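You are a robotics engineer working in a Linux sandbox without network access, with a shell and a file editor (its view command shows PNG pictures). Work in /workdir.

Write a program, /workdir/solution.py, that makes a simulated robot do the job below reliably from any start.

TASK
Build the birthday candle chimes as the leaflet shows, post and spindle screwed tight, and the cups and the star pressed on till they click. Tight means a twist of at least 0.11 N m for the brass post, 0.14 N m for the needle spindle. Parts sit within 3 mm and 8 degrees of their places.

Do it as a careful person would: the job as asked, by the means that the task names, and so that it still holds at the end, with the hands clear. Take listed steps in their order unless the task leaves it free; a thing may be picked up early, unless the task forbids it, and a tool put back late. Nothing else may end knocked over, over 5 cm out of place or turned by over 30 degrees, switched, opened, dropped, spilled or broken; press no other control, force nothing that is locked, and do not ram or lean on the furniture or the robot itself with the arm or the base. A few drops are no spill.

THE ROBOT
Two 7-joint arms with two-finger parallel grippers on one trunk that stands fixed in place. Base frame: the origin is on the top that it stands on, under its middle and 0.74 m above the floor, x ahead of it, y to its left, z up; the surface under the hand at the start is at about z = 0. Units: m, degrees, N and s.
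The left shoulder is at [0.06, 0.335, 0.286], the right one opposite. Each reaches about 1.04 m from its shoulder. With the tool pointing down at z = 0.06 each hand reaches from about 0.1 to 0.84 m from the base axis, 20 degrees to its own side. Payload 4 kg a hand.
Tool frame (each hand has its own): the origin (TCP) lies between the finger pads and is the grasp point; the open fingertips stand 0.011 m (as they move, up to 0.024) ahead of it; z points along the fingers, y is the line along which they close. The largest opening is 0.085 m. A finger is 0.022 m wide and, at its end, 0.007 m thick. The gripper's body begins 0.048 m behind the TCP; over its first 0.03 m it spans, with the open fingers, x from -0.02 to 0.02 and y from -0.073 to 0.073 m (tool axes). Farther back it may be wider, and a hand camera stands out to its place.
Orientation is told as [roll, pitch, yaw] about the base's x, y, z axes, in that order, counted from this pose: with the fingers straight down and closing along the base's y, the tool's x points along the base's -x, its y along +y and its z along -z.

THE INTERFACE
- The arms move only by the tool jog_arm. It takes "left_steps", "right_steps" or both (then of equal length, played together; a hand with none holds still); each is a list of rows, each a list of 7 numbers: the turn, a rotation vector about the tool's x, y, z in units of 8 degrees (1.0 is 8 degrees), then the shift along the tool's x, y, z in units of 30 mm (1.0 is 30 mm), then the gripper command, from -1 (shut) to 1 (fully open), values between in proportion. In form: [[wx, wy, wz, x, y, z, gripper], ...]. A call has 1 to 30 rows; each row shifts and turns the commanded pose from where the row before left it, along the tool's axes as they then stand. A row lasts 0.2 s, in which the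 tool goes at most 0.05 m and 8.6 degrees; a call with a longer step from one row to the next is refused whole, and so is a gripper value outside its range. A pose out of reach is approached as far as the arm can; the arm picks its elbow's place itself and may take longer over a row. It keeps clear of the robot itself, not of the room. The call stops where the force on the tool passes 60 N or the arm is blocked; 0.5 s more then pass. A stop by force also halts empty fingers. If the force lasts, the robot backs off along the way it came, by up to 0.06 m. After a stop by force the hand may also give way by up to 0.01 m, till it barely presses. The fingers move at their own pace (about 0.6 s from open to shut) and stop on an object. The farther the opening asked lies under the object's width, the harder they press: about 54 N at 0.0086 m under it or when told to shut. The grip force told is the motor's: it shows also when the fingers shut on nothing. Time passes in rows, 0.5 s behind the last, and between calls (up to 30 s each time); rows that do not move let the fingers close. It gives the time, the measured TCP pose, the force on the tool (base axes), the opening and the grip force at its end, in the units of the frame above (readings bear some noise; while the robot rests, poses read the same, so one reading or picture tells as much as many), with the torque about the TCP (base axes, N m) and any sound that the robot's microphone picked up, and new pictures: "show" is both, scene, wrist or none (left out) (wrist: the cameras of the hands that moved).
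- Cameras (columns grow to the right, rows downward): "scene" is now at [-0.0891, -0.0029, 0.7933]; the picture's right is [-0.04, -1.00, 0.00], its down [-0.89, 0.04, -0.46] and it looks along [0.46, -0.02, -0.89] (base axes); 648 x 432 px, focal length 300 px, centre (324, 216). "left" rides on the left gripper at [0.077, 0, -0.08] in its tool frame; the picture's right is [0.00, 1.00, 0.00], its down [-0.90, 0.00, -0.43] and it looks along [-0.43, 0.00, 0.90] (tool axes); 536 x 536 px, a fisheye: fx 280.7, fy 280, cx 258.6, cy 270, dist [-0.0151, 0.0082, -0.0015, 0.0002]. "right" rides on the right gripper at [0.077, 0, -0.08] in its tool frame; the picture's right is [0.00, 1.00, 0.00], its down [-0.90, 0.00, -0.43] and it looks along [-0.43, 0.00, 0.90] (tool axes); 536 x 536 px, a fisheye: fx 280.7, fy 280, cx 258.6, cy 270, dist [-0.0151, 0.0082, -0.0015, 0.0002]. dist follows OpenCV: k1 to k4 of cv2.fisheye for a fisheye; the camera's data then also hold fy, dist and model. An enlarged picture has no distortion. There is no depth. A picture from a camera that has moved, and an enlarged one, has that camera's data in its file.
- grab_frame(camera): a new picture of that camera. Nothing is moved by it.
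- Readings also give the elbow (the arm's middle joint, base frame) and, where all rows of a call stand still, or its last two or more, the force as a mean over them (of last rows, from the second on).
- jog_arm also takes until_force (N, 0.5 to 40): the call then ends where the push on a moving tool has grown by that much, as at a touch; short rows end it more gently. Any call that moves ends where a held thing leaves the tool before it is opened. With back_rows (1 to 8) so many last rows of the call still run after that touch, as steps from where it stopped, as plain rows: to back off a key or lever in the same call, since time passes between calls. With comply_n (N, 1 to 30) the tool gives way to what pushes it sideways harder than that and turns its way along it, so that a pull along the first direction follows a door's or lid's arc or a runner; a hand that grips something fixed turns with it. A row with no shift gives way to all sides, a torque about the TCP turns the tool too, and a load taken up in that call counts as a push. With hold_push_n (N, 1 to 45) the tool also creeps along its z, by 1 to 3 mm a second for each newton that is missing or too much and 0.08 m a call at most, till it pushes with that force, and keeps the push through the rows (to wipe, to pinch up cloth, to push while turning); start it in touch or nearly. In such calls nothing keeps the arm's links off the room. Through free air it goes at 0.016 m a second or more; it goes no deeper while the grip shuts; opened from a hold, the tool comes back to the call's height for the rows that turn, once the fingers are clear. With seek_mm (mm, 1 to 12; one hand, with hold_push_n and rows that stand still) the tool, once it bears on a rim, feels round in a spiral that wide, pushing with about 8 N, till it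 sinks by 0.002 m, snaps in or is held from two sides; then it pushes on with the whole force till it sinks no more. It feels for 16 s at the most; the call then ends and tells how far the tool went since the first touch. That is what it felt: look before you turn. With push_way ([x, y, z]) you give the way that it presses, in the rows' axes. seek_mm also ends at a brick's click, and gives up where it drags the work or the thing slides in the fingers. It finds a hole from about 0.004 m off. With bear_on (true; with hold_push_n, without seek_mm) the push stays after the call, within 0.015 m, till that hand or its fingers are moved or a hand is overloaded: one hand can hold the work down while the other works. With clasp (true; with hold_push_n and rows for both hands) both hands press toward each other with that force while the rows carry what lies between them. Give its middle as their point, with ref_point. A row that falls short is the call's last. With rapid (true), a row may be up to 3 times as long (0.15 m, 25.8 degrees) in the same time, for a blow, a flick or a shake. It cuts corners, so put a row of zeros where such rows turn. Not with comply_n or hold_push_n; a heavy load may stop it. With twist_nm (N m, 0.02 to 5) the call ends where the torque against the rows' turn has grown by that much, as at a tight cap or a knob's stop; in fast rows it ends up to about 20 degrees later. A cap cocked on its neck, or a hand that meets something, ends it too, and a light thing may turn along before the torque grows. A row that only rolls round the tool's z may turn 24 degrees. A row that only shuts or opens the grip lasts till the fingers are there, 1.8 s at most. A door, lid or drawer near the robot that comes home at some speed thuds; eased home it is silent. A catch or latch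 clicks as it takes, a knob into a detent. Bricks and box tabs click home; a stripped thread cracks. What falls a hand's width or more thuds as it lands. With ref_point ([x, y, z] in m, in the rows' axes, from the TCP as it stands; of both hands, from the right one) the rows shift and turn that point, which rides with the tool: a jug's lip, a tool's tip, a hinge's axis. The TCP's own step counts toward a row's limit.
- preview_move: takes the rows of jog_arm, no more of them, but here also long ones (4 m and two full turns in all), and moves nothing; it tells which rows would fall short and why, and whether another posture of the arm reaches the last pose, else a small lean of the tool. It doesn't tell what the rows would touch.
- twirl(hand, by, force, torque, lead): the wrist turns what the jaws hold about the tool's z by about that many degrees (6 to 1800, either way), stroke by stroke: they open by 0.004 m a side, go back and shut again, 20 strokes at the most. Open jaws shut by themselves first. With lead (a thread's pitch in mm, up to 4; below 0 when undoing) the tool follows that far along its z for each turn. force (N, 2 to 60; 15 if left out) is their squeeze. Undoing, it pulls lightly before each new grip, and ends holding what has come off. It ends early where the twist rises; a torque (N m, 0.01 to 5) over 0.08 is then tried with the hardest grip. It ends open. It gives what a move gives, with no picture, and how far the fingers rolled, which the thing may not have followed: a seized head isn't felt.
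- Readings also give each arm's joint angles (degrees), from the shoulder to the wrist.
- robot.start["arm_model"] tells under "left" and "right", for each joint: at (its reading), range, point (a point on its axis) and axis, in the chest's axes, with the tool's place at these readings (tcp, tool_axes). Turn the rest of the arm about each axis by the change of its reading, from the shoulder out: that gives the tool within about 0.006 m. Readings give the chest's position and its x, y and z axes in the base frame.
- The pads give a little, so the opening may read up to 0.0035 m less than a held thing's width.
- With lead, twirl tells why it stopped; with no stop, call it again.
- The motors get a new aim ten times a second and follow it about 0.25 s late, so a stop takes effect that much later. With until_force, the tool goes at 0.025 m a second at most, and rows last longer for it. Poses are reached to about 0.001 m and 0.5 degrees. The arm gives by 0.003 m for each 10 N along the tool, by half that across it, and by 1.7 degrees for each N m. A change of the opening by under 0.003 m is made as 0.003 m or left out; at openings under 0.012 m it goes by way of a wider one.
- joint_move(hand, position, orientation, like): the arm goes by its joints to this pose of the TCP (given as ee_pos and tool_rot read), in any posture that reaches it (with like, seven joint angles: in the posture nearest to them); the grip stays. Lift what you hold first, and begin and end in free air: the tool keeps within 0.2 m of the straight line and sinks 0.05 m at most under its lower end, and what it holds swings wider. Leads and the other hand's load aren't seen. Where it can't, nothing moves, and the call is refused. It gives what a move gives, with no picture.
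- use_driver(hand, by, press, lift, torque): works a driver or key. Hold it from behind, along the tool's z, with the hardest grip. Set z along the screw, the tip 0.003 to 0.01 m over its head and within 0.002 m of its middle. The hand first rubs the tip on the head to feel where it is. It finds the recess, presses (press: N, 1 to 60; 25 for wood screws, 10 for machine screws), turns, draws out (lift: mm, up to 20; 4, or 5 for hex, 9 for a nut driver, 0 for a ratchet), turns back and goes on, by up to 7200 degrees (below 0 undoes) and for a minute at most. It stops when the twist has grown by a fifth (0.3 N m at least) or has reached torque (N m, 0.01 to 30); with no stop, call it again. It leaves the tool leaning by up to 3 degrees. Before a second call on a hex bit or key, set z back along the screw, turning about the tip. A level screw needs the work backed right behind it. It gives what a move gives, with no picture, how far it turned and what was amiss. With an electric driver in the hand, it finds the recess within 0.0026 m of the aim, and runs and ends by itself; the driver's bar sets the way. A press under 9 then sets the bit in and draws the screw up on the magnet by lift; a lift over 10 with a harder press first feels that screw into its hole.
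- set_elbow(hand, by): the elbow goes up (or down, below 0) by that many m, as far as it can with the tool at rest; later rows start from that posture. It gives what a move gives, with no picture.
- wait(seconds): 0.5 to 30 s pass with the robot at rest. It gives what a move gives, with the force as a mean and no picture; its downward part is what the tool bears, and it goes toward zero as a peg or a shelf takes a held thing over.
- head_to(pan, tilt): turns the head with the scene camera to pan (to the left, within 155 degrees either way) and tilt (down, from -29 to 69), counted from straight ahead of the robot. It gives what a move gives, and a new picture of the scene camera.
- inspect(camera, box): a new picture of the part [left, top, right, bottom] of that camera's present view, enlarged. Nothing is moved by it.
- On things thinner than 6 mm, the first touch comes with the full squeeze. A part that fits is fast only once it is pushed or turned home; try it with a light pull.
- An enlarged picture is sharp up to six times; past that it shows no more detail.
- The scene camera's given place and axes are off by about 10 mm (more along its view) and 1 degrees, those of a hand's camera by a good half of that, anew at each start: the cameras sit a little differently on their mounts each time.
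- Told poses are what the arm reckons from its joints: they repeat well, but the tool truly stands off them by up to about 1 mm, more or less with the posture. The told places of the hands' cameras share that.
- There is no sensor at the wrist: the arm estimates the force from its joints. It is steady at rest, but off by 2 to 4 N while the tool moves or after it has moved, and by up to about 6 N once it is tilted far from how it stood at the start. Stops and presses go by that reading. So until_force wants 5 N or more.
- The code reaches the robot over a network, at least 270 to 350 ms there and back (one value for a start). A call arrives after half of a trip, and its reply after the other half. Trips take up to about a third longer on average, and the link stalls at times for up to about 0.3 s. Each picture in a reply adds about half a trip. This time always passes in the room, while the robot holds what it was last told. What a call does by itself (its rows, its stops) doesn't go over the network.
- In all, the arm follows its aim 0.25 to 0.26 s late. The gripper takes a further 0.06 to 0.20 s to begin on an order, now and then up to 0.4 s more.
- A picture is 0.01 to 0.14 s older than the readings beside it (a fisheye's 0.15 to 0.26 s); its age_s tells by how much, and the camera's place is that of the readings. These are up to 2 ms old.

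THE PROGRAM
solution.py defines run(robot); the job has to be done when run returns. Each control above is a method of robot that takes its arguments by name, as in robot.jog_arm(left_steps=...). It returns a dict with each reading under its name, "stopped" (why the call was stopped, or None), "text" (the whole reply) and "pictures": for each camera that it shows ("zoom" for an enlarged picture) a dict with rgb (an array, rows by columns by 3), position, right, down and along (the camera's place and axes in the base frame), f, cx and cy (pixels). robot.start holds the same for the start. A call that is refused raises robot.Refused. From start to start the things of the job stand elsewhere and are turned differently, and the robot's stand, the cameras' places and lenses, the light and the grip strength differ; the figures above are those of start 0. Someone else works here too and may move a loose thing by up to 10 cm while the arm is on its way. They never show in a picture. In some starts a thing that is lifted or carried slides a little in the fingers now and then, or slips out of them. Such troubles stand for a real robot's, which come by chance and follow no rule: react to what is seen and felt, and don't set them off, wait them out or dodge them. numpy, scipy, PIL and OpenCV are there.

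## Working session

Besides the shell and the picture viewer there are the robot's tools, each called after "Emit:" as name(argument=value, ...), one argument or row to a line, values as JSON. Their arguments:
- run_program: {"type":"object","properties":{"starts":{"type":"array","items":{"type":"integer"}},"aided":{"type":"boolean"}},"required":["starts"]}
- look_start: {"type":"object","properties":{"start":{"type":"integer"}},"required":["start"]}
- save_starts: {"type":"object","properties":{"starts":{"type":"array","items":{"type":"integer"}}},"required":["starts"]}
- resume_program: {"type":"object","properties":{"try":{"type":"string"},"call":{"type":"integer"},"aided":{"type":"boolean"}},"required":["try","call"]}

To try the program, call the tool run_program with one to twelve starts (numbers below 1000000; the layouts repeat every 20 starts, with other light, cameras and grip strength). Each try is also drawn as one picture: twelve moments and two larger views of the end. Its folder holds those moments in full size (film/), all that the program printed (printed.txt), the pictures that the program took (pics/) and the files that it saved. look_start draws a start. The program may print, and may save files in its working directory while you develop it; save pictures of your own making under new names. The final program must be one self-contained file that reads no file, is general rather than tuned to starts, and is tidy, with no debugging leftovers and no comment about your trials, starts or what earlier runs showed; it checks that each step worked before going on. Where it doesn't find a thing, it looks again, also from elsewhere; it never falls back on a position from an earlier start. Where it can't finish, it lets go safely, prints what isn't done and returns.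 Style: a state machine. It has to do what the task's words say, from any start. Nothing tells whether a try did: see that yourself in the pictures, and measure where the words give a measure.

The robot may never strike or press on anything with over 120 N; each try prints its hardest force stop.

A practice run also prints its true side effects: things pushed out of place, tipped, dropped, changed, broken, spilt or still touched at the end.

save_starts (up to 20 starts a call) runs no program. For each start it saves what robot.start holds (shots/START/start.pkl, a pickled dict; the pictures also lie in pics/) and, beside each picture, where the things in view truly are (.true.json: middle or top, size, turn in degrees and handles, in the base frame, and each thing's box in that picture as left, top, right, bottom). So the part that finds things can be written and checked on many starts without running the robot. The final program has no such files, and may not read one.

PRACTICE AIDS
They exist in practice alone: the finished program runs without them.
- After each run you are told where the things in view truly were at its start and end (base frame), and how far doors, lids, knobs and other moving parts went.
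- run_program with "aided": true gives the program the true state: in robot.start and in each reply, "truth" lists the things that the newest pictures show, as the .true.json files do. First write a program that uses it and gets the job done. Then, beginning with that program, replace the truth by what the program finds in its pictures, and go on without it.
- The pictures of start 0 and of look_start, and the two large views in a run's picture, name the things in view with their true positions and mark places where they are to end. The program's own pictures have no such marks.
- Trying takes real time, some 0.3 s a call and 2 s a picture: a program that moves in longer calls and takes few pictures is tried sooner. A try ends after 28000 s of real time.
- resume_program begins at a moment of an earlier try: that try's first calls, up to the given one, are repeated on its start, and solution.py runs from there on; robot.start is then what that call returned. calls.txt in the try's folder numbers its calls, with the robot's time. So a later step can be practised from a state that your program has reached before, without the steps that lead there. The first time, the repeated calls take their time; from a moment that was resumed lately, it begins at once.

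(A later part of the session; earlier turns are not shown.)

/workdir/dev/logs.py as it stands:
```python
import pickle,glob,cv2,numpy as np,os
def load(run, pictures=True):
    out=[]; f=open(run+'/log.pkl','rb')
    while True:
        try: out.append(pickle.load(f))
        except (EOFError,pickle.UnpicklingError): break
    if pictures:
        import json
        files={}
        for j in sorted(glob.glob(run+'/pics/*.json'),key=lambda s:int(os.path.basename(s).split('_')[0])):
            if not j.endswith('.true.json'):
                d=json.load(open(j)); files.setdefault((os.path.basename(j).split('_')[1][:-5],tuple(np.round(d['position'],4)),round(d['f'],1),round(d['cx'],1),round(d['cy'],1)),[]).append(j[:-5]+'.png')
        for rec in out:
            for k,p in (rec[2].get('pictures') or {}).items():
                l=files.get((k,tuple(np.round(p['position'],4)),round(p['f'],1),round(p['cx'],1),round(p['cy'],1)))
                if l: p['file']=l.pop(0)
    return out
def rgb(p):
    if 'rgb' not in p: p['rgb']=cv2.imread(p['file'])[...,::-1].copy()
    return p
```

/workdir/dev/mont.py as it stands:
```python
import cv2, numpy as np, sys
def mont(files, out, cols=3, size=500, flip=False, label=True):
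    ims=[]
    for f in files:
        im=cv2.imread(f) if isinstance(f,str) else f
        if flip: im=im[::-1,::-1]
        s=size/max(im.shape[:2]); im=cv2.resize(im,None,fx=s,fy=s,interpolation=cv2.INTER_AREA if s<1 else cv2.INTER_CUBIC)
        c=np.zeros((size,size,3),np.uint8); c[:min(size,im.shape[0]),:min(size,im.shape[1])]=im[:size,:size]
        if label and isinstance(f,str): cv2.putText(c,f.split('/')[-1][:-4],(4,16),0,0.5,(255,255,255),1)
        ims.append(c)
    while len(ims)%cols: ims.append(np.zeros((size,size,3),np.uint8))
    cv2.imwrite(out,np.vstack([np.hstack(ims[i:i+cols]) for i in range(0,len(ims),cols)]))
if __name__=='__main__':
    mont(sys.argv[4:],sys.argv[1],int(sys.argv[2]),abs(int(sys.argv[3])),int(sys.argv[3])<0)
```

```bash
cd /workdir; head -c 29000 dev/src/i_job.py
```

```text
# The job

State = Enum("State", "CALIBRATE SURVEY CHOOSE FIND PLAN APPROACH PICK CARRY INSERT SET_DOWN DRAG CHECK "
                      "PRESS SCREW TIGHTEN REVIEW INSPECT RECOVER FINISH DONE")

SEEN = 0.36  # the least score of a fit that shows a part to be there
SEARCH_ORDER = BRACKET, WHEEL, POST, CANDLE, BELL, CUP, SPINDLE, STAR
STANCES = (-95, 15, 0.27), (-30, -8, 0.27), (30, 0, 0.19), (95, 15, 0.27)  # yaw, lean and distance of a camera
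RELAY = 5  # what it costs to lay a part elsewhere first
STROKE, ADVANCE = 270, 0.75 * MM  # how far the wrist rolls at a time, and how far either thread goes in that
YAWS = range(-90, 90, 15)  # by how much the base may have turned when it was pushed
TRIES = 12  # rounds without progress after which the job is given up


class Job:
    """The state machine. Each state is a method that does its work and names the next state."""

    def __init__(self, robot):
        self.robot = robot
        self.arms = Arm(robot, "left"), Arm(robot, "right")
        self.things, self.cards = [], np.zeros((0, 3))
        self.base = self.part = self.seat = self.chosen = self.lay = None
        self.views = []
        self.surveys = self.tries = self.progress = 0

    def run(self):
        state = State.CALIBRATE
        while state is not State.DONE:
            try:
                state = getattr(self, state.name.lower())()
            except (Trouble, self.robot.Refused) as trouble:
                print(f"{state.name.lower()}: {trouble}")
                self.tries += 1
                state = State.RECOVER if self.tries < TRIES else State.FINISH

    # What is known

    def of_kind(self, kind):
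        return [thing for thing in self.things if thing.kind is kind]

    def others(self, part):
        return [thing for thing in self.things if thing is not part and thing is not self.arm.load]

    def around(self, part=None):
        return Surroundings(self.others(part), self.cards)

    def assembly(self):
        return [self.base, *(thing for thing in self.things if thing.seat)]

    def shift_assembly(self, old, new):
        """Moves the base and all that is on it, as one of these things was seen to have moved."""
        for thing in self.assembly():
            thing.pose = new @ inv(old) @ thing.pose

    def correct(self, thing, pose):
        """Takes in where a thing of the assembly was seen: the base may have slid, and the thing may have turned."""
        self.shift_assembly(HERE, frame((apply(pose, thing.kind.shape.middle) - thing.middle) * [1, 1, 0]))
        if thing.kind.period:
            thing.pose = frame(thing.pose[:3, 3], rot("z", heading(pose[:, 0])))

    def refit(self, thing, views, shift, tilt):
        """Fits a thing of the assembly. The wheel and the star are free to turn."""
        prior = known_to(shift, [tilt, tilt, 6 if thing.kind.period else 0.1], lever=thing.middle - thing.pose[:3, 3])
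        others = [other for other in self.things if other is not thing]
        return max((fit(thing.kind.shape, thing.pose @ turned("z", yaw), prior, views, others)
                    for yaw in ((0, -15, 15) if thing.kind in (WHEEL, STAR) else (0,))), key=lambda found: found.score)

    def sits(self, part, view):
        found = self.refit(part, [view], 1.5, 3)
        off = apply(found.pose, part.kind.shape.middle) - part.middle
        return found.score > SEEN and norm(off) < 3 * MM and angle(found.pose[:3, 2], Z) < 8

    def in_place(self, step):
        return [part for part in self.of_kind(step.kind) if part.seat and (part.fast or not step.hold)]

    # Getting about

    def use(self, arm):
        """Changes to that arm, after parking the other."""
        if arm is not self.arm:
            self.go(self.arm.home)
            self.arm = arm

    def go(self, *goals):
        return self.arm.travel(goals, self.around().coarse)

    def sight(self, y):
        """Looks over a stretch of the table from high above."""
        self.go(frame([0.283, y, 0.33]) @ turned("z", 180) @ DOWN)
        views = [self.arm.look([x, y + aside, 0], 0.28) for x in (0.2, 0.45) for aside in (-0.125, 0.125)]
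        return Sight(views, np.array([0.33, y]), 0.27)

    def watch(self, thing, distance, lean, earlier=()):
        """Takes the camera to where it sees the thing well, and from another side than in the earlier views."""
        arm, spot, around = self.arm, thing.middle, self.around()
        bodies = [(other.kind.shape, other.pose) for other in self.others(thing)]
        tools = np.array([arm.vantage(spot, distance + more, 0, yaw, lean) for more in (0, 0.06, 0.12) for yaw in TURNS])
        eyes, marks = (tools @ arm.camera)[:, :3, 3], thing.points[::len(thing.points) // 20]
        gaps = np.minimum(arm.hand.gaps(tools, around.coarse), around.wall - arm.ahead(tools))
        costs = (arm.strain(tools) + crowding((gaps - 0.015) / 0.02)
                 + 10 * (norm(eyes - spot, axis=1) - distance) + [4 * hidden(marks, eye, bodies).mean() for eye in eyes])
        for view in earlier:
            costs += crowding(0.01 + angle(eyes - spot, view.eye - spot) / 60)
        self.go(*easiest(arm, tools, costs))

    def close_up(self, thing):
        return self.arm.look(thing.middle, max(0.07, 2.5 * thing.kind.shape.radius))

    def bases(self):
        """Looks for the base over the middle of the table, then to either side. Yields its poses and views."""
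        for y in 0, 0.2, -0.2:
            for base, views in discover(BASE, 1, BASE.rests, [self.sight(y)], []):
                yield frame(base.pose[:3, 3] * [1, 1, 0], rot("z", heading(base.pose[:, 0]))), views
        raise Trouble("the base is not to be seen")

    def find_base(self):
        for pose, views in self.bases():
            self.shift_assembly(HERE, frame((pose - self.base.pose)[:3, 3]))
            if self.follow_base(views, 12, YAWS):
                return

    def follow_base(self, views, shift, yaws=(0,)):
        """Finds the base with all that is on it, up to so many mm from where it is expected. Tells if it is there."""
        shape, prior = joined(self.assembly()), known_to([shift, shift, 0.01], [0.01, 0.01, 4])
        load = [self.arm.load] if self.arm.load else []
        fits = [fit(shape, self.base.pose @ turned("z", yaw), prior, views, load, shift * MM) for yaw in yaws]
        best = max(fits, key=lambda found: found.score - apart(found.pose, self.base.pose)[1] / 2000)
        if best.score > SEEN:
            self.shift_assembly(self.base.pose, best.pose)
        return best.score > SEEN

    def confirm(self, part, views):
        """Makes sure that the part sits in its place. If the views do not show that, it looks from other sides."""
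        closer = []
        while not any(self.sits(part, view) for view in closer[-1:] or views):
            if len(closer) == 3:
                self.part, part.pose, part.seat = part, self.refit(part, closer, 6, 15).pose, None
                raise Trouble(f"the {part.kind.name} does not sit in its place")
            self.watch(part, 0.2, 35, closer)
            self.follow_base([self.arm.look(self.base.middle, 0.22)], 8)
            closer.append(self.close_up(part))

    def come_near(self, opening, options):
        """Stops short of the best of the tool's poses, which the options give with their costs for an arm."""
        offers = [(arm, *options(arm)) for arm in self.arms]
        arm, tools, costs = min(offers, key=lambda offer: offer[2].min() + (offer[0] is not self.arm))
        self.use(arm)
        goals = easiest(arm, tools, costs)
        arm.open_to(opening)
        return goals[self.go(*(goal @ at(0, 0, -NEAR) for goal in goals))]

    def take_hold(self, grip, options):
        """Puts the open hand round the seated part. Gives the tool's pose in the part's frame."""
        part = self.part
        grasp = inv(part.pose) @ self.come_near(grip.width + ROOM + 6 * (grip.width < 10), options)
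        found = self.refit(part, [self.close_up(part)], [2, 2, 0.7], 1)
        if found.score < SEEN - 0.1:
            raise Trouble(f"the {part.kind.name} is not where it was")
        self.correct(part, found.pose)
        self.reach_in(part.pose @ grasp)
        return grasp

    def from_above(self, arm):
        hold = self.part.seat.step.hold
        tools = self.part.pose @ [from_the_top(hold, turn) for turn in hold.turns]
        return tools, self.around(self.part).costs(arm, hold, tools)

    def reach_in(self, tool):
        """Goes the last stretch to a part, gently."""
        arm = self.arm
        if arm.feel(tool @ at(0, 0, -0.7 * NEAR), tool, pace=2.5, force=8):
            if apart(arm.pose, tool)[0] > 3.5:
                raise Trouble("the fingers met something on their way")
            arm.move(raised(arm.pose, 0.7 * MM))

    def release(self):
        self.arm.let_go(self.arm.width + ROOM)
        self.arm.back_off()

    # States that look

    def calibrate(self):
        """Learns from pictures of the base how each hand's camera sits."""
        self.use(self.arms[1])
        self.base = Thing(BASE, next(self.bases())[0])
        self.things = [self.base]
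        for arm in reversed(self.arms):
            if not arm.calibrated:
                self.use(arm)
                spot, views = self.base.middle, []
                for yaw, lean, distance in STANCES:
                    yaw += heading(arm.shoulder - spot)
                    self.go(*(arm.vantage(spot, distance + 0.02 + more, 15, yaw, lean) for more in (0, 0.05, 0.1)))
                    views.append(arm.look(spot, 0.21))
                error, pose, scores = calibration(views, self.base.pose)
                if min(scores) < SEEN:
                    raise Trouble("the pictures of the base do not agree")
                arm.camera, arm.calibrated, self.base.pose = arm.camera @ error, True, pose
        return State.SURVEY

    def survey(self):
        """Looks over the whole table for the parts that are not known, each time from other places."""
        shift = (0, 0.1, -0.1)[self.surveys % 3]
        sights = []
        for y in (0.16, 0.48, -0.48, -0.16)[::self.arm.sign]:
            self.use(self.arms[y < 0])
            sights.append(self.sight(y + shift))
        self.cards = np.vstack([sight.card_points() for sight in sights])
        for kind in SEARCH_ORDER:
            missing = kind.count - len(self.of_kind(kind))
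            rests = tuple({*kind.usual, *kind.rests}) if self.surveys else kind.usual
            for part, views in discover(kind, missing, rests, sights, self.things) if missing else []:
                part.pose = locate(kind, part.pose, views, self.things).pose
                self.things.append(part)
            if not self.surveys:
                self.things += holders(kind, self.of_kind(kind), sights, self.things)
        self.surveys += 1
        return State.CHOOSE

    def find(self):
        """Looks down on the part and its neighbours, for they may have been moved."""
        part, kind = self.part, self.part.kind
        self.watch(part, 0.26, 0)
        wide = self.arm.look(part.middle, 0.32)
        for other in self.others(part):
            if other.kind.grip and not other.seat and norm((other.middle - part.middle)[:2]) < 0.13:
                found = locate(other.kind, other.pose, [wide], [t for t in self.others(other) if t is not part])
                other.pose = found.pose if found.score > SEEN else other.pose
        sights, others, fits = [Sight([wide], part.middle, 0.17)], self.others(part), []
        for rests in kind.usual, kind.rests:
            guesses = [part, *(thing for thing, _ in discover(kind, 1, rests, sights, others))]
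            fits += [(locate(kind, guess.pose, [view], others), view) for guess in guesses for view in [self.close_up(guess)]]
            found, view = max(fits, key=lambda option: option[0].score)
            if found.score > SEEN + 0.1:
                break
        if found.score < SEEN:
            self.things.remove(part)
            raise Trouble(f"no {kind.name} lies where one was expected")
        part.pose, self.views = found.pose, [view]
        return State.PLAN

    def check(self):
        self.confirm(self.part, [self.close_up(self.part)])
        return State.CHOOSE

    def review(self):
        """Looks where the base stands, after anything that may have moved it."""
        self.watch(self.base, 0.3, 0)
        if not self.follow_base([self.arm.look(self.base.middle, 0.26)], 8, YAWS):
            self.find_base()
        return State.CHOOSE

    def inspect(self):
        """Looks the finished chimes over from three sides."""
        views = []
        for _ in range(3):
            self.watch(self.of_kind(SPINDLE)[0], 0.3, 45, views)
            views.append(self.arm.look(self.base.middle + 0.1 * Z, 0.28))
        self.follow_base(views, 4)
        for part in self.assembly()[1:]:
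            if not part.fast:
                self.confirm(part, views)
        return State.FINISH

    # States that decide

    def choose(self):
        """Takes up the first of the leaflet's steps that is not done."""
        progress = sum(bool(thing.seat) + thing.fast for thing in self.things)
        self.tries = 0 if progress > self.progress else self.tries + 1
        self.progress, self.chosen = max(progress, self.progress), None
        if self.tries >= TRIES:
            return State.FINISH
        for step in STEPS:
            for part in self.of_kind(step.kind):
                if part.seat and step.hold and not part.fast:
                    self.part = part
                    return State.SCREW if step.twist else State.PRESS
            seats = [Seat(step, carrier, n) for carrier in self.of_kind(step.carrier) for n in range(len(step.places))]
            seats = [seat for seat in seats if seat not in [thing.seat for thing in self.things]]
            loose = [part for part in self.of_kind(step.kind) if not part.seat]
            if seats and not loose:
                return State.SURVEY
            if seats:
                spans = {(arm, part): max(norm((t.middle - arm.shoulder)[:2]) for t in (part, self.base)) + len(part.failures)
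                         for arm in self.arms for part in loose}
                arm, self.part = min(spans, key=lambda pair: spans[pair] + 0.08 * (pair[0] is not self.arm))
                self.seat = max(seats, key=lambda seat: norm(seat.pose[:3, 3] - arm.shoulder))
                self.use(arm)
                return State.FIND
        return State.INSPECT

    def options(self, around):
        """The plans for the part, the best first. Those that only lay it elsewhere come after the good ones."""
        def cost(plan):
            return (plan.cost + (plan.arm is not self.arm) + (plan.place is None) * (RELAY + 2 * part.moves)
                    + 1.5 * sum(alike(failure, plan.grasp) for failure in part.failures))

        part = self.part
        direct = sorted((plan for arm in self.arms for plan in plans(arm, part, self.seat, around)), key=cost)
        good, poor = [plan for plan in direct if cost(plan) <= RELAY], [plan for plan in direct if cost(plan) > RELAY]
        yield from good
        yield from sorted(poor + [plan for arm in self.arms for plan in pinches(arm, part, around)], key=cost)

    def plan(self):
        """Chooses the arm and the grasp."""
        part, around = self.part, self.around(self.part)
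        for plan in self.options(around):
            self.use(plan.arm)
            goals = [part.pose @ plan.grasp] + [plan.place] * (plan.place is not None)
            if all(plan.arm.route(goal, around.coarse) for goal in goals):
                self.chosen = plan
                return State.APPROACH
        return State.DRAG

    # States that move a part

    def approach(self):
        """Stops short of the part and looks again, from close by."""
        part, plan, arm, others = self.part, self.chosen, self.arm, self.others(self.part)
        arm.open_to(plan.grip.width + ROOM)
        self.go(part.pose @ plan.grasp @ at(0, 0, -NEAR))
        self.views.append(self.close_up(part))
        rough = locate(part.kind, part.pose, self.views, others).pose
        found = fit(part.kind.shape, rough, known_to([1, 1, 0.3], 1, lever=part.middle - rough[:3, 3]), self.views[-1:], others, 2 * MM)
        if found.score < SEEN:
            raise Trouble(f"the {part.kind.name} is no longer there")
        part.pose = found.pose
        if np.isfinite(self.around(part).costs(arm, plan.grip, (part.pose @ plan.grasp)[None])[0]):
            return State.PICK
        if len(self.views) > 3:
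            raise Trouble(f"the {part.kind.name} is hard to get at")
        return State.PLAN

    def pick(self):
        part, plan, arm = self.part, self.chosen, self.arm
        self.reach_in(part.pose @ plan.grasp)
        arm.close_on(plan.grip)
        self.lay = part.pose[:3, :3]
        arm.take(part, plan.grasp)
        for either in self.arms:
            either.snapped = False
        arm.move(raised(arm.pose, LIFT), pace=6)
        return State.SET_DOWN if plan.place is None else State.CARRY

    def carry(self):
        """Brings the part over its seat, and makes sure on the way that the base still stands where it did."""
        part, seat, arm = self.part, self.seat, self.arm
        for last in False, True:
            tools = np.array([seat.pose @ turned("z", turn) @ inv(arm.held) for turn in TURNS[spins(part.kind)]])
            goals = easiest(arm, tools, self.around().costs(arm, self.chosen.grip, raised(tools, (seat.step.loose + 2) * MM)))
            top = max(thing.points[:, 2].max() for thing in self.assembly())
            height = max(top + 0.015 - seat.pose[2, 3], (seat.step.entry + 25) * MM, 0.06 * (seat.carrier is self.base))
            self.go(*(raised(goal, height) for goal in goals))
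            if last or self.follow_base([arm.look(seat.carrier.middle, 0.22)], 8):
                return State.INSERT
            self.find_base()

    def aim(self):
        """Sees how the part sits in the fingers and where its carrier stands. Gives the part's pose in its seat."""
        part, seat, arm, carrier = self.part, self.seat, self.arm, self.seat.carrier
        view, lever = self.close_up(part), apply(arm.pose, 0.018 * Z) - part.pose[:3, 3]
        still, slid = (fit(part.kind.shape, part.pose, known_to(shift, turn, arm.pose, lever), [view], reach=reach * MM)
                       for shift, turn, reach in [([1, 0.3, 0.7], [0.7, 3, 0.7], 3), ([5, 0.4, 5], [1, 15, 1], 8)])
        found = slid if slid.score > still.score + 0.08 else still
        if found.score > SEEN - 0.1:
            part.pose, arm.held = found.pose, inv(arm.pose) @ found.pose
        found = self.refit(carrier, [self.close_up(carrier)], [2, 2, 0.5], 2 if carrier.kind in (BRACKET, WHEEL) else 0.2)
        pose = seat.pose
        if found.score > SEEN - 0.1:
            self.correct(carrier, found.pose)
            pose = found.pose @ seat.step.places[seat.number]
        spin = heading((inv(pose) @ tipped(part.pose, part.pose[:3, 2], Z))[:, 0])
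        return pose @ turned("z", spin - wrap(spin, 90) * bool(part.kind.period))

    def insert(self):
        """Lowers the part into its seat by touch. Where it catches on the rim, it feels round for the way in."""
        part, seat, step, arm = self.part, self.seat, self.seat.step, self.arm
        caught = (step.loose + max(2.5, 0.35 * (step.entry - step.loose))) * MM
        for _ in range(3):
            arm.move(raised(arm.pose, (seat.pose - part.pose)[2, 3] + (step.entry + 15) * MM), pace=15)
            pose = self.aim()
            tool = pose @ inv(arm.held)
            arm.settle(raised(tool, (step.entry + 3) * MM))
            arm.feel(raised(tool, (step.loose - 4) * MM))
            if (part.pose - pose)[2, 3] > caught or step.entry - step.loose < 4:
                arm.push(8, seek_mm=3)
            if (part.pose - pose)[2, 3] < caught:
                yaw = heading((pose if part.kind.period else seat.pose)[:, 0])
                arm.load, part.seat, part.pose = None, seat, frame(seat.pose[:3, 3] + step.loose * MM * Z, rot("z", yaw))
                self.release()
                return State.CHECK
        raise Trouble(f"the {part.kind.name} does not go in")

    def set_down(self):
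        arm = self.arm
        self.part = arm.load
        self.part.moves += 1
        goals = lay_downs(arm, self.arms, self.lay, self.seat, self.around())
        goal = goals[self.go(*(raised(goal, 0.02) for goal in goals))]
        arm.feel(raised(goal, -3 * MM))
        self.release()
        return State.REVIEW

    def drag(self):
        """Draws a part that no grasp reaches toward the open, with the shut fingertips pressing on it."""
        part, around = self.part, self.around(self.part)
        shift, tools = way_out(part, around), touches(part)

        def options(arm):
            return tools, sum(around.costs(arm, Grip(0, 0, 0, 0), frame(share * shift) @ tools) for share in (0, 0.5, 1))

        tool, arm = self.come_near(0, options), self.arm
        self.reach_in(tool)
        arm.feel(raised(tool, -12 * MM), pace=0.7)
        arm.feel(frame(shift) @ arm.pose, pace=3, force=15)
        part.pose = frame(shift) @ part.pose
        arm.lift(6 * MM)
        self.release()
        return State.REVIEW

    # States that fasten a part

    def clicked(self):
        return any(arm.snapped for arm in self.arms)

    def press(self):
        """Presses the part down harder and harder till it clicks. A cup that was not heard is tried with a pull."""
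        part, hold = self.part, self.part.seat.step.hold
        self.take_hold(hold, self.from_above)
        arm = self.arm
        arm.close_on(hold)
        idle = arm.force[2]
        for force in 12, 22, 32, 45:
            if not self.clicked():
                arm.push(force)
        if not self.clicked():
            arm.feel(raised(arm.pose, -4 * MM), pace=0.7, force=8)
        arm.ease(idle)
        part.fast = self.clicked()
        if not part.fast and part.kind is CUP:
            part.fast = arm.feel(raised(arm.pose, 4 * MM), pace=0.7, force=5)
            arm.feel(raised(arm.pose, -5 * MM), pace=0.7, force=10)
        if part.fast:
            part.pose[2, 3] = part.seat.pose[2, 3]
        if part.kind is STAR:
            self.square_star()
        self.release()
        if not part.fast:
            raise Trouble(f"the {part.kind.name} did not click")
        return State.CHOOSE

    def square_star(self):
        """Turns the held star, and the wheel with it, to stand along the bracket."""
        star, arm = self.part, self.arm
        turn = wrap(heading(self.of_kind(BRACKET)[0].pose[:, 0]) - heading(star.pose[:, 0]), 180)
        if abs(arm.roll - turn) > 160:
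            turn -= math.copysign(180, turn)
        arm.jog(arm.rolls(-turn))
        for thing in star, star.seat.carrier:
            thing.pose = thing.pose @ turned("z", turn)

    def screw(self):
        """Runs the part down what is left of its thread, in long strokes with a grip that slips when it is down."""
        part, hold = self.part, self.part.seat.step.hold
        strokes = round((part.pose - part.seat.pose)[2, 3] / ADVANCE)
        if strokes:
            grasp = self.take_hold(hold, self.from_above)
            arm, wide = self.arm, self.arm.opening
            for _ in range(strokes):
                arm.jog(arm.rolls(-STROKE / 2 - arm.roll))
                arm.move(frame((part.pose @ grasp)[:3, 3], tipped(arm.pose, arm.pose[:3, 2], -Z)[:3, :3]))
                arm.close_on(hold)
                arm.jog([arm.row(shift=(0, 0, 1))] + arm.rolls(STROKE + np.degrees(1 / hold.width)))
                arm.open_to(wide)
                part.pose = raised(part.pose, -ADVANCE)
            arm.move(arm.pose @ at(0, 0, -60), pace=15)
        return State.TIGHTEN

    def tighten(self):
        """Turns the part by its collar till the twist is well over what is asked."""
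        part, step = self.part, self.part.seat.step
        grip, (tools, costs) = step.kind.grip._replace(squeeze=9), grasps(step.kind, (0, 25, 30, 35))

        def strokes(arm):
            spots = self.around(part).costs(arm, grip, part.pose @ tools, costs)
            return part.pose @ tools, np.mean([np.roll(spots, turns, 0) for turns in range(4)], 0)

        grasp = self.take_hold(grip, strokes)
        arm, idle = self.arm, []
        for _ in range(4):
            for turn in range(0, 13, 3):
                arm.move(part.pose @ turned("z", -turn) @ grasp)
                idle.append(arm.twist_about(part.middle))
            arm.close_on(grip)
            part.fast = self.twists(np.mean(idle) + step.twist + 0.13)
            if part.fast:
                self.release()
                return State.REVIEW
            arm.open_to(grip.width + ROOM)
            arm.move(*(part.pose @ turned("z", -turn) @ grasp for turn in range(40, -1, -8)))
        part.pose = raised(part.pose, ADVANCE)
        raise Trouble(f"the {part.kind.name} still turns")

    def twists(self, torque):
        """Turns the held part in small steps, bearing down so that the base stays. Tells if the torque is reached."""
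        arm, axis, readings, reached = self.arm, self.part.middle, [], False
        arm.lift(-2.5 * MM)
        while len(readings) < (6 if reached else 12):
            arm.wheel_about(axis, 3)
            readings.append(arm.twist_about(axis))
            reached |= sum(readings[-3:]) / 3 > torque and len(readings) >= 3
        arm.lift(2.5 * MM)
        return reached

    # States that end

    def recover(self):
        """Gets the hand clear and free, then lets the job go on from what is known."""
        arm, part = self.arm, self.part
        arm.note(self.robot.wait(seconds=1))
        if self.chosen:
            part.failures.append(self.chosen.grasp)
            self.chosen = None
        if arm.load:
            arm.attempt(raised(arm.pose, LIFT), pace=8)
            return State.SET_DOWN
        if arm.squeeze > 4:
            arm.open_to(arm.width + ROOM)
        if part and not part.seat:
            height = (part.points[:, 2] - ground(self.things, part.points)).min()
            part.pose = raised(part.pose, -height * (height > 0.02))
        arm.rise(min(arm.pose[2, 3] + 0.05, 0.3), self.around().coarse)
        return State.REVIEW if all(arm.calibrated for arm in self.arms) else State.CALIBRATE

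    def finish(self):
        """Lets go, takes the hand away and tells what is not done."""
        arm = self.arm
        with contextlib.suppress(Trouble, self.robot.Refused):
            if arm.load:
                arm.feel(raised(arm.pose, -arm.pose[2, 3]), pace=3)
        with contextlib.suppress(Trouble, self.robot.Refused):
            if arm.squeeze > 4:
                self.release()
        with contextlib.suppress(Trouble, self.robot.Refused):
            self.go(arm.home)
        for step in STEPS:
            missing = step.kind.count - len(self.in_place(step))
            if missing:
                print(f"Not done: {step.kind.name}, {missing} of {step.kind.count}.")
        return State.DONE


def run(robot):
    Job(robot).run()
```

```bash
cd /workdir; cat dev/build.py dev/harness.py dev/view.py dev/ed.py; ls dev; ls runs | tail -30
```

```text
"""build.py [dev TROUBLES UNTIL [RUN STATE_INDEX]]"""
import sys,glob,pickle,zlib,base64; sys.path.insert(0,'/workdir/dev')
src=''.join(open(f).read() for f in sorted(glob.glob('/workdir/dev/src/*.py')))
a=sys.argv[1:]
if a:
    resume=None
    if len(a)>3:
        from logs import load
        S=[r[2] for r in load(glob.glob(f'/workdir/runs/{a[3]}*')[0],False) if r[0]=='#state']
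        k=max(i for i,s in enumerate(S) if s['calls'][1]<=int(a[4])); snap=S[k]['snap']; snap['cards']=[s['snap']['cards'] for s in S[:k+1] if s['snap']['cards'] is not None][-1]
        nxt=a[5] if len(a)>5 else S[k]['result'].split('.')[1] if S[k]['result'].startswith('State') else 'RECOVER'
        resume=base64.b64encode(zlib.compress(pickle.dumps((snap,nxt)))).decode(); print('resume after',S[k]['name'],S[k]['calls'],'->',nxt)
    src+=open('/workdir/dev/harness.py').read()+f'_TROUBLES, _UNTIL, _RESUME = {a[1]}, {a[2]}, {resume!r}\n'
open('/workdir/solution.py','w').write(src); compile(src,'solution.py','exec'); print(len(src.splitlines()),'lines')


# ---- development harness ----
import pickle as _pickle, time as _time, base64 as _b64, zlib as _zlib, traceback as _tb
_KINDS = {k.name: k for k in (BASE, BRACKET, WHEEL, POST, CANDLE, BELL, CUP, SPINDLE, STAR, BOARD, RACK)}
class _Stop(BaseException): pass
class Recorder:
    def __init__(self, robot):
        self._robot, self.start, self.Refused = robot, robot.start, robot.Refused
        self._file = open('log.pkl', 'wb'); self.time, self.calls = robot.start.get('time', 0), 0; self._note('start', {}, robot.start)
    def _note(self, name, args, reply):
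        slim = dict(reply)
        if slim.get('pictures'):
            slim['pictures'] = {k: {a: b for a, b in p.items() if a != 'rgb'} for k, p in slim['pictures'].items()}
        _pickle.dump((name, args, slim, _time.time(), _time.process_time()), self._file); self._file.flush()
    def __getattr__(self, name):
        def call(**args):
            self.calls += 1
            try:
                reply = getattr(self._robot, name)(**args)
            except self.Refused as refusal:
                self._note(name, args, {'refused': str(refusal)}); raise
            self.time = reply.get('time', self.time)
            self._note(name, args, reply)
            return reply
        return call
def _snap(job):
    ix = lambda t: job.things.index(t) if t in job.things else None
    seat = lambda s: s and (STEPS.index(s.step), ix(s.carrier), s.number)
    return dict(things=[(t.kind.name, t.pose.copy(), seat(t.seat), t.fast, t.moves) for t in job.things], part=ix(job.part), seat=seat(job.seat),
                arm=job.arms.index(job.arm), cards=np.float32(job.cards) if len(job.cards) != getattr(job, '_n', -1) else None, surveys=job.surveys,
                chosen=job.chosen and (job.chosen.cost, tuple(job.chosen.grip), job.chosen.grasp, job.chosen.place), lay=job.lay,
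                arms=[dict(camera=a.camera, opening=a.opening, held=a.held, load=ix(a.load), calibrated=a.calibrated, pose=a.pose) for a in job.arms])
def _restore(job, s):
    job.things = [Thing(_KINDS[k], p, None, f, n) for k, p, _, f, n in s['things']]
    seat = lambda q: q and Seat(STEPS[q[0]], job.things[q[1]], q[2])
    for t, q in zip(job.things, s['things']): t.seat = seat(q[2])
    get = lambda i: None if i is None else job.things[i]
    job.base, job.part, job.seat, job.arm, job.cards, job.surveys, job.lay = job.things[0], get(s['part']), seat(s['seat']), job.arms[s['arm']], s['cards'], s['surveys'], s['lay']
    if s['chosen']: job.chosen = Plan(s['chosen'][0], job.arm, Grip(*s['chosen'][1]), *s['chosen'][2:])
    for a, q in zip(job.arms, s['arms']): a.camera, a.opening, a.held, a.load, a.calibrated = q['camera'], q['opening'], q['held'], get(q['load']), q['calibrated']
def run(robot):
    resume = _RESUME and _pickle.loads(_zlib.decompress(_b64.b64decode(_RESUME)))
    if resume:
        robot.start = dict(robot.wait(seconds=0.5)); robot.start['pictures'] = {h: robot.grab_frame(camera=h)['pictures'][h] for h in ('left', 'right')}
    rec = Recorder(robot); job = Job(rec); trace = open('trace.txt', 'w'); G = globals(); fit0, look0 = fit, Arm.look; scores = []; count = [0]
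    names = {k.shape: n for n, k in _KINDS.items()}
    def fit1(shape, expected, prior, views, others=(), reach=4 * MM):
        found = fit0(shape, expected, prior, views, others, reach)
        scores.append((names.get(shape, 'base'), expected, found.pose, found.score, [getattr(v, 'number', None) for v in views]))
        return found
    def look1(arm, spot, span):
        view = look0(arm, spot, span); view.number = rec.calls
        rec._note('#view', {}, dict(number=view.number, pose=view.pose, focal=view.focal, centre=view.centre, tool=arm.pose, width=arm.width)); return view
    G['fit'], Arm.look = fit1, look1
    for st in State:
        name = st.name.lower()
        if hasattr(job, name):
            def f(name=name, g=getattr(job, name)):
                t0, c0, p0, result = rec.time, rec.calls, _time.process_time(), None; scores.clear()
                if name != 'finish' and (count[0] >= _TROUBLES or rec.time > _UNTIL): raise _Stop
                try:
                    result = g(); return result
                except (Trouble, rec.Refused) as e:
                    count[0] += 1; result = f'TROUBLE {e}'; raise
                finally:
                    rec._note('#state', {}, dict(name=name, result=str(result), snap=_snap(job), fits=list(scores), calls=(c0, rec.calls))); job._n = len(job.cards)
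                    shown = ' '.join(f'{s[0][:3]}{s[3]:.2f}' for s in scores[-7:])
                    cost = f'cost {job.chosen.cost:.1f}{"*" * (job.chosen.place is None)}' if name == 'plan' and job.chosen else ''
                    print(f'{t0:5.0f} #{c0:<4d}{job.arm.side[0]} {name:9s}{job.part.kind.name if job.part else "":8s} cpu{_time.process_time() - p0:4.1f} {cost}{shown} -> {str(result).replace("State.", "")}', file=trace, flush=True)
            setattr(job, name, f)
    if resume:
        _restore(job, resume[0]); first, real = resume[1], job.calibrate
        def begin():
            job.calibrate = real; return State[first]
        job.calibrate = begin
    try: job.run()
    except _Stop: print('dev stop')
    except Exception: print(_tb.format_exc()[-700:])
    print(f'end {rec.time:.0f}s', ' '.join(f'{s.kind.name[:3]}{len(job.in_place(s))}' for s in STEPS))
"""view.py RUN out first last : overlays of the best fit of each kind on the pictures of those calls"""
exec(open('/workdir/dev/data.py').read())
from calls import find
KINDS={k.name:k for k in (BASE,BRACKET,WHEEL,POST,CANDLE,BELL,CUP,SPINDLE,STAR,BOARD,RACK)}
class Log:
    def __init__(s,run):
        s.dir=find(run); s.calls=[]; s.views={}; s.states=[]; cards=None
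        for name,args,r,*_ in load(s.dir):
            if name=='#view': s.views[r['number']]=r
            elif name=='#state':
                cards=r['snap']['cards'] if r['snap']['cards'] is not None else cards; r['snap']['cards']=cards; s.states.append(r)
            else: s.calls.append((name,args,r))
    def view(s,n):
        v=s.views[n]; V=View(rgb(s.calls[n][2]['pictures']['zoom'])['rgb'],v['pose'],v['focal'],v['centre'],[(Hand(v['width'],v['width']),v['tool'])]); V.number=n; return V
    def state(s,n): return next(q for q in s.states if q['calls'][0]<n<=q['calls'][1])
    def before(s,n): return [q for q in s.states if q['calls'][1]<n][-1]
    def things(s,n):
        q=s.before(n)['snap']; T=[Thing(KINDS[k],p,None,f,b) for k,p,_,f,b in q['things']]
        for t,(_,_,seat,_,_) in zip(T,q['things']): t.seat=seat and Seat(STEPS[seat[0]],T[seat[1]],seat[2])
        return T
    def job(s,n):
        class R: start=None; Refused=Exception
        R.start=dict(s.calls[0][2]); R.start['pictures']={h:dict(p,rgb=np.zeros((536,536,3))) for h,p in R.start['pictures'].items()}
        job=Job(R); q=s.before(n)['snap']; job.things=T=s.things(n); get=lambda i:None if i is None else T[i]
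        job.base,job.part,job.cards,job.arm,job.lay=T[0],get(q['part']),q['cards'],job.arms[q['arm']],q['lay']
        job.seat=q['seat'] and Seat(STEPS[q['seat'][0]],T[q['seat'][1]],q['seat'][2])
        last=[r for _,_,r in s.calls[:s.before(n)['calls'][1]+1] if 'left_ee_pos' in r][-1]
        for a,d in zip(job.arms,q['arms']): a.note(last); a.camera,a.opening,a.held,a.load,a.calibrated=d['camera'],d['opening'],d['held'],get(d['load']),d['calibrated']
        return job
    def picture(s,n):
        v=s.view(n); im=v.rgb[...,::-1].copy(); best={}
        for k,e,p,sc,ns in s.state(n)['fits']:
            if n in ns and (k not in best or sc>=best[k][1] or s.state(n)['name']=='approach'): best[k]=(p,sc)
        for k,(p,sc) in best.items(): overlay(KINDS[k].shape,p,v,im,gap=7*norm(p[:3,3]-v.eye)/v.focal)
        cv2.putText(im,f"{n} {s.state(n)['name']} "+' '.join(f'{k}{sc:.2f}' for k,(p,sc) in best.items()),(4,18),0,0.6,(255,255,255),2); return im
if __name__=='__main__':
    L=Log(sys.argv[1]); ns=[int(x) for x in sys.argv[3:]]; ns=ns if len(ns)==2 else [min(L.views,key=lambda v:abs(v-n)) for n in ns]; ns=[n for n in L.views if ns[0]<=n<=ns[1]] if len(ns)==2 else ns
    mont([L.picture(n) for n in ns],sys.argv[2],min(len(ns),4 if len(ns)>6 else 3),400 if len(ns)>6 else 500)
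def sub(f,a,b):
    f='/workdir/dev/src/'+f if '/' not in f else f
    s=open(f).read(); assert s.count(a)==1,(f,a[:60],s.count(a)); open(f,'w').write(s.replace(a,b))
ahead.py
base.py
both.sh
build.py
cal0.py
calls.py
data.py
ed.py
fix0.pkl
fixes.pkl
found.pkl
geo.py
geo2.py
geo3.py
hard.py
harness.py
jumps.py
lib0.py
lib1.py
logs.py
mock.py
models1.py
mont.py
old_solution.py
recorder.py
selfcol.py
shapefit.py
src
src_020
src_021
src_022
src_ctx3
src_ctx4
survey_exp.py
tr.py
tr2.py
travel.py
trouble.py
true_poses.pkl
twists.py
v0.py
view.py
020_start5
020_start6
020_start7
020_start8
021_start22
021_start24
021_start29
021_start30
021_start32
021_start33
021_start34
021_start35
021_start36
021_start37
021_start38
021_start39
022_start20
022_start21
022_start22
022_start23
022_start24
022_start29
022_start30
022_start32
022_start35
022_start36
022_start37
022_start39
023_start36
024_start36
```

```bash
cd /workdir; cat dev/hard.py; cat dev/calls.py; ls runs/021_start24; tail -30 runs/021_start24/printed.txt
```

```text
exec(open('/workdir/dev/view.py').read().split("if __name__")[0])
import time
for a in sys.argv[1:]:
    run,n=a.split(':'); L=Log(run); n=int(n); job=L.job(n); part=job.part; t=time.time()
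    print(run,n,L.state(n)['name'],part.kind.name,np.round(part.middle*1e3),'tilt %.0f'%angle(part.pose[:3,2],Z),'base',np.round(job.base.middle*1e3))
    for k,p in enumerate(job.options(job.around(part))):
        tool=part.pose@p.grasp
        print('   ',p.arm.side,'%.1f'%p.cost,'relay' if p.place is None else 'direct','w %.0f'%p.grip.width,'lean %.0f'%angle(tool[:3,2],-Z),'yaw %.0f'%lean_and_yaw(tool)[1],'strain %.1f'%p.arm.strain(tool))
        if k>6: break
    print('   %.0fs'%(time.time()-t))
"""calls.py RUN first last [t]"""
import sys,glob,re; sys.path.insert(0,'/workdir/dev')
from logs import load
import numpy as np
np.set_printoptions(suppress=True,linewidth=200)
def find(run): return glob.glob(f'/workdir/runs/{run}*')[0] if '_' not in run else glob.glob(f'/workdir/runs/*_start{run.split("_")[1]}')[-1] if run[0]=='_' else f'/workdir/runs/{run}'
def calls(run):
    out=[]
    for r in load(find(run),False):
        if r[0][0]!='#': out.append(r)
    return out
if __name__=='__main__':
    C=calls(sys.argv[1]); a,b=map(int,sys.argv[2:4])
    for n in range(a,min(b+1,len(C))):
        name,args,r=C[n][:3]; h=args.get('hand') or args.get('camera') or ('left' if 'left_steps' in args else 'right')
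        rows=np.array(args.get(h+'_steps',np.zeros((0,7)))); opts={k:(np.round(v,2).tolist()) for k,v in args.items() if not k.endswith('steps') and k not in('hand','camera','box','push_way')}
        s=f'{n} {name[:7]} {h[0]} '
        if len(rows): s+=f'{len(rows)}r d={np.round(rows[:,3:6].sum(0)*30,1).tolist()} w={np.round(rows[:,:3].sum(0)*8,1).tolist()} g{(rows[-1,6]+1)*42.5:.1f} '
        s+=str(opts or '').replace("'","")
        if h+'_ee_pos' in r: s+=f" t{r['time']:.0f} p={np.round(np.array(r[h+'_ee_pos'])*1e3,1).tolist()} r={r[h+'_tool_rot']} F={r[h+'_contact_force']} Tz={r[h+'_ft_torque'][2]} w{r[h+'_width']*1e3:.1f}/{r[h+'_finger_force']:.0f}"
        if r.get('stopped'): s+=' STOP '+r['stopped'][:70]
        if 'refused' in r: s+=' REFUSED '+r['refused'][:200]
        m=re.search('heard:.*',r.get('text','')); s+=' '+m.group(0)[:60] if m else ''
        if name=='preview_move': s+=r.get('text','')[:40 if 'every row' in r.get('text','') else 260].replace('\n',' ')
        print(s.replace(', ',' '))
        if len(sys.argv)>4: print('    ',' | '.join(l for l in r.get('text','').split('\n') if not re.match(r'(left|right|chest|head|time)',l))[:500])
calls.txt
film
film.png
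log.pkl
pics
printed.txt
solution.py
trace.txt
carry: the bell has left the fingers
plan: there is no way to grasp the bell
plan: there is no way to grasp the bell
plan: there is no way to grasp the bell
plan: there is no way to grasp the bell
plan: there is no way to grasp the bell
plan: there is no way to grasp the bell
Not done: bell, 1 of 2.
Not done: wheel, 1 of 1.
Not done: star, 1 of 1.
end 1350s pos1 cup4 can4 bra1 spi1 bel1 whe0 sta0
```

```bash
cd /workdir; tail -40 runs/021_start24/trace.txt | cut -c1-200; OMP_NUM_THREADS=1 python3 dev/view.py 021_start24 /tmp/v.png 590 600 604 && echo ok; cat dev/data.py | head -40
```

```text
 1072 #543 r find     bell     cpu 1.3 bel0.88 bel0.87 bel0.87 bel0.78 bel0.87 bel0.87 bel0.77 -> PLAN
 1078 #548 l plan     bell     cpu 1.3 cost 1.9 -> APPROACH
 1088 #552 l approach bell     cpu 0.7 bel0.79 bel0.78 bel0.74 bel0.79 -> PICK
 1100 #558 l pick     bell     cpu 0.0  -> CARRY
 1108 #561 l carry    bell     cpu 0.3  -> TROUBLE the bell has left the fingers
 1112 #563 l recover  bell     cpu 0.1  -> CHOOSE
 1116 #565 r choose   bell     cpu 0.1  -> FIND
 1122 #567 r find     bell     cpu 1.4 bel0.88 bel0.86 bel0.86 bel0.77 bel0.87 bel0.87 bel0.77 -> PLAN
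 1128 #572 l plan     bell     cpu 1.4 cost 4.0 -> APPROACH
 1144 #578 l approach bell     cpu 0.7 bel0.77 bel0.77 bel0.69 bel0.73 -> PICK
 1152 #582 l pick     bell     cpu 0.0  -> CARRY
 1161 #585 l carry    bell     cpu 0.7 bas0.54 -> INSERT
 1168 #588 l insert   bell     cpu 0.5 bel0.57 bel0.56 bra0.62 -> CHECK
 1182 #596 l check    bell     cpu 0.2 bel0.76 -> CHOOSE
 1182 #597 l choose   bell     cpu 0.0  -> FIND
 1182 #597 l find     bell     cpu 1.8 bel0.68 bel0.27 bel0.26 bel0.19 bel0.79 bel0.41 bel0.34 -> PLAN
 1187 #602 l plan     bell     cpu 9.4  -> TROUBLE there is no way to grasp the bell
 1187 #602 l recover  bell     cpu 0.0  -> CHOOSE
 1203 #604 l choose   bell     cpu 0.0  -> FIND
 1203 #604 l find     bell     cpu 1.5 bel0.90 bel0.86 bel0.35 bel0.33 bel0.85 bel0.35 bel0.33 -> PLAN
 1215 #611 l plan     bell     cpu 9.0  -> TROUBLE there is no way to grasp the bell
 1215 #611 l recover  bell     cpu 0.1  -> CHOOSE
 1230 #613 l choose   bell     cpu 0.0  -> FIND
 1230 #613 l find     bell     cpu 1.7 bel0.90 bel0.86 bel0.33 bel0.33 bel0.86 bel0.35 bel0.33 -> PLAN
 1243 #620 l plan     bell     cpu 8.1  -> TROUBLE there is no way to grasp the bell
 1243 #620 l recover  bell     cpu 0.1  -> CHOOSE
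 1258 #622 l choose   bell     cpu 0.0  -> FIND
 1258 #622 l find     bell     cpu 1.3 bel0.90 bel0.86 bel0.35 bel0.33 bel0.86 bel0.35 bel0.33 -> PLAN
 1270 #629 l plan     bell     cpu 6.9  -> TROUBLE there is no way to grasp the bell
 1270 #629 l recover  bell     cpu 0.0  -> CHOOSE
 1283 #631 l choose   bell     cpu 0.0  -> FIND
 1283 #631 l find     bell     cpu 1.6 bel0.90 bel0.86 bel0.36 bel0.33 bel0.85 bel0.36 bel0.32 -> PLAN
 1296 #638 l plan     bell     cpu 9.6  -> TROUBLE there is no way to grasp the bell
 1296 #638 l recover  bell     cpu 0.1  -> CHOOSE
 1312 #640 l choose   bell     cpu 0.0  -> FIND
 1312 #640 l find     bell     cpu 1.5 bel0.89 bel0.85 bel0.36 bel0.33 bel0.86 bel0.35 bel0.33 -> PLAN
 1325 #647 l plan     bell     cpu 8.6  -> TROUBLE there is no way to grasp the bell
 1325 #647 l recover  bell     cpu 0.1  -> CHOOSE
 1340 #649 l choose   bell     cpu 0.0  -> FINISH
 1340 #649 l finish   bell     cpu 0.1  -> DONE
ok
import sys,glob,json,pickle; sys.path.insert(0,'/workdir/dev')
from logs import load,rgb
from mont import mont
def build(*names):
    src=''.join(open(f).read() for f in sorted(glob.glob('/workdir/dev/src/*.py')) if not names or f.split('/')[-1][0] in names)
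    return src
exec(compile(build(),'src','exec'))
np.set_printoptions(suppress=True,linewidth=170,precision=3)
def told(p): return frame(p['position'],Rotation.from_matrix(np.c_[p['right'],p['down'],p['along']]).as_matrix())
def mk(p,fix=HERE): 
    rgb(p); return View(p['rgb'],told(p)@fix,p['f'],(p['cx']-.5,p['cy']-.5))
RUNS={int(r.split('start')[-1]):r for r in glob.glob('/workdir/runs/01[89]_*')}
def zooms(s): return [r[2]['pictures']['zoom'] for r in load(RUNS[s]) if r[0]=='inspect']
def truths(s):
    th={}
    for c in ['scene','left','right']:
        for t in json.load(open(f'/workdir/shots/{s%20}/pics/000_{c}.true.json'))['things']: th[(t['name'],tuple(t['centre']))]=t
    return list(th.values())
def overheads(s,fix=(HERE,HERE),pixel=0.00075):
    z=zooms(s); return [from_above([mk(p,fix[k>0]) for p in z[4*k:4*k+4]],np.array([0.06,y-0.27]),np.array([0.62,y+0.27]),pixel) for k,y in enumerate((0.42,0,-0.43))]
def overlay(shape,pose,view,img=None,scale=1,col=(0,255,0),gap=None,others=()):
    im=cv2.resize(view.rgb[...,::-1],None,fx=scale,fy=scale,interpolation=cv2.INTER_CUBIC) if img is None else img
    p,_=shape.edges(apply(inv(pose),view.eye),gap or 4*norm(pose[:3,3]-view.eye)/view.focal/scale); P=apply(pose,p); P=P[view.sees(P,others)]
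    for u,v in (view.project(P)+.5)*scale-.5: cv2.circle(im,(int(u*16),int(v*16)),10,col,-1,cv2.LINE_AA,4)
    return im

CAM=frame([0.077,0,-0.0804], Rotation.from_matrix(np.array([[0,1,0],[-0.9026,0,-0.4305],[-0.4305,0,0.9026]]).T).as_matrix())
import os
FIXES=pickle.load(open('/workdir/dev/fixes.pkl','rb'))
def zooms(s):
    last={}; z=[]
    for name,args,rep,*_ in load(RUNS[s]):
        last.update({a:b for a,b in rep.items() if a!='pictures'})
        if name=='inspect':
            h=args['camera']; p=rep['pictures']['zoom']
            if h!='scene': p['tool']=frame(last[h+'_ee_pos'],rot("xyz",last[h+"_tool_rot"])@DOWN[:3,:3])
            z.append(p)
    return z
def mk(p,fix=HERE): return View(rgb(p)['rgb'],p['tool']@CAM@fix,p['f'],(p['cx']-.5,p['cy']-.5))
def stations(s):
```

View /tmp/v.png

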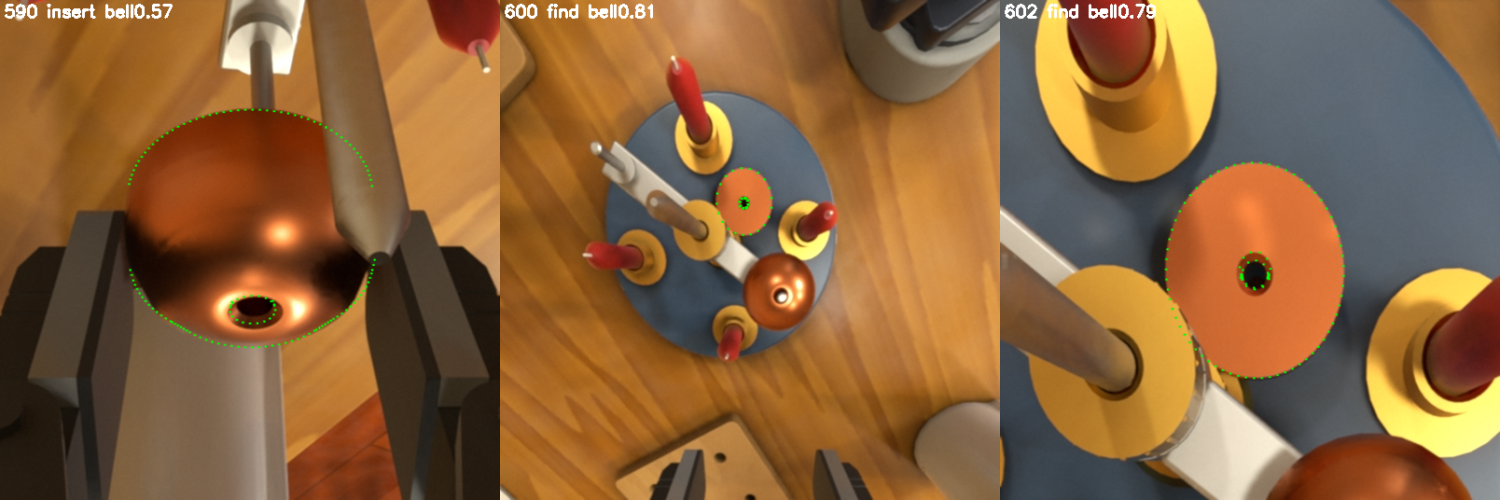

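```bash
cd /workdir; for r in runs/020_* runs/021_* runs/022_*; do echo "== $r: $(tail -1 $r/printed.txt)"; grep -h "left the fingers" $r/trace.txt | cut -c1-110; done
```

```text
== runs/020_start0: end 1308s pos1 cup4 can4 bra1 spi1 bel2 whe1 sta1
== runs/020_start1: end 1308s pos1 cup4 can4 bra1 spi1 bel2 whe1 sta0
== runs/020_start11: end 108s pos0 cup0 can0 bra0 spi0 bel0 whe0 sta0
== runs/020_start3: end 354s pos1 cup1 can0 bra0 spi0 bel0 whe0 sta0
== runs/020_start5: end 1225s pos1 cup4 can3 bra1 spi1 bel2 whe1 sta1
== runs/020_start6: end 810s pos1 cup4 can4 bra1 spi0 bel0 whe0 sta0
== runs/020_start7: end 750s pos1 cup4 can4 bra1 spi0 bel0 whe0 sta0
== runs/020_start8: end 539s pos1 cup2 can0 bra0 spi0 bel0 whe0 sta0
  280 #149 r pick     cup      cpu 0.0  -> TROUBLE the cup has left the fingers
== runs/021_start22: end 1082s pos1 cup0 can0 bra0 spi0 bel0 whe0 sta0
== runs/021_start24: end 1350s pos1 cup4 can4 bra1 spi1 bel1 whe0 sta0
 1108 #561 l carry    bell     cpu 0.3  -> TROUBLE the bell has left the fingers
== runs/021_start29: end 1560s pos1 cup4 can3 bra1 spi1 bel2 whe1 sta1
  780 #425 r pick     bracket  cpu 0.0  -> TROUBLE the bracket has left the fingers
== runs/021_start30: end 1032s pos1 cup4 can4 bra0 spi0 bel0 whe0 sta0
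== runs/021_start32: end 1147s pos1 cup4 can4 bra1 spi1 bel0 whe0 sta0
== runs/021_start33: end 1611s pos1 cup4 can4 bra1 spi1 bel2 whe1 sta1
== runs/021_start34: end 1450s pos1 cup4 can4 bra1 spi1 bel2 whe1 sta1
== runs/021_start35: end 1598s pos1 cup4 can4 bra1 spi1 bel1 whe0 sta0
== runs/021_start36: end 1675s pos1 cup4 can4 bra1 spi1 bel1 whe1 sta1
== runs/021_start37: end 1423s pos1 cup4 can4 bra1 spi1 bel1 whe0 sta0
 1360 #706 r pick     bell     cpu 0.0  -> TROUBLE the bell has left the fingers
== runs/021_start38: end 1394s pos1 cup4 can4 bra1 spi1 bel2 whe1 sta1
== runs/021_start39: end 1119s pos1 cup0 can0 bra0 spi0 bel0 whe0 sta0
== runs/022_start20: end 1357s pos1 cup4 can4 bra1 spi1 bel2 whe1 sta1
== runs/022_start21: end 1443s pos1 cup4 can4 bra1 spi1 bel2 whe1 sta1
 1265 #647 r pick     star     cpu 0.0  -> TROUBLE the star has left the fingers
== runs/022_start22: end 1636s pos1 cup4 can4 bra1 spi1 bel2 whe1 sta1
== runs/022_start23: end 1537s pos1 cup4 can4 bra1 spi1 bel2 whe1 sta1
== runs/022_start24: end 1368s pos1 cup4 can4 bra1 spi1 bel2 whe1 sta1
== runs/022_start29: end 1445s pos1 cup4 can4 bra1 spi1 bel2 whe1 sta1
  144 #74  r pick     post     cpu 0.0  -> TROUBLE the post has left the fingers
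 1283 #649 r pick     wheel    cpu 0.0  -> TROUBLE the wheel has left the fingers
== runs/022_start30: end 1749s pos1 cup4 can4 bra1 spi1 bel2 whe1 sta1
 1252 #611 r pick     bell     cpu 0.0  -> TROUBLE the bell has left the fingers
== runs/022_start32: end 1358s pos1 cup4 can4 bra1 spi1 bel2 whe1 sta1
== runs/022_start35: end 1334s pos1 cup4 can4 bra1 spi1 bel2 whe1 sta1
 1215 #643 l set_down star     cpu 0.9  -> TROUBLE the star has left the fingers
== runs/022_start36: end 1312s pos1 cup4 can4 bra1 spi1 bel2 whe1 sta1
== runs/022_start37: end 1429s pos1 cup4 can4 bra1 spi1 bel2 whe1 sta1
 1309 #662 l set_down star     cpu 1.0  -> TROUBLE the star has left the fingers
== runs/022_start39: end 1448s pos1 cup4 can4 bra1 spi1 bel2 whe1 sta1
```

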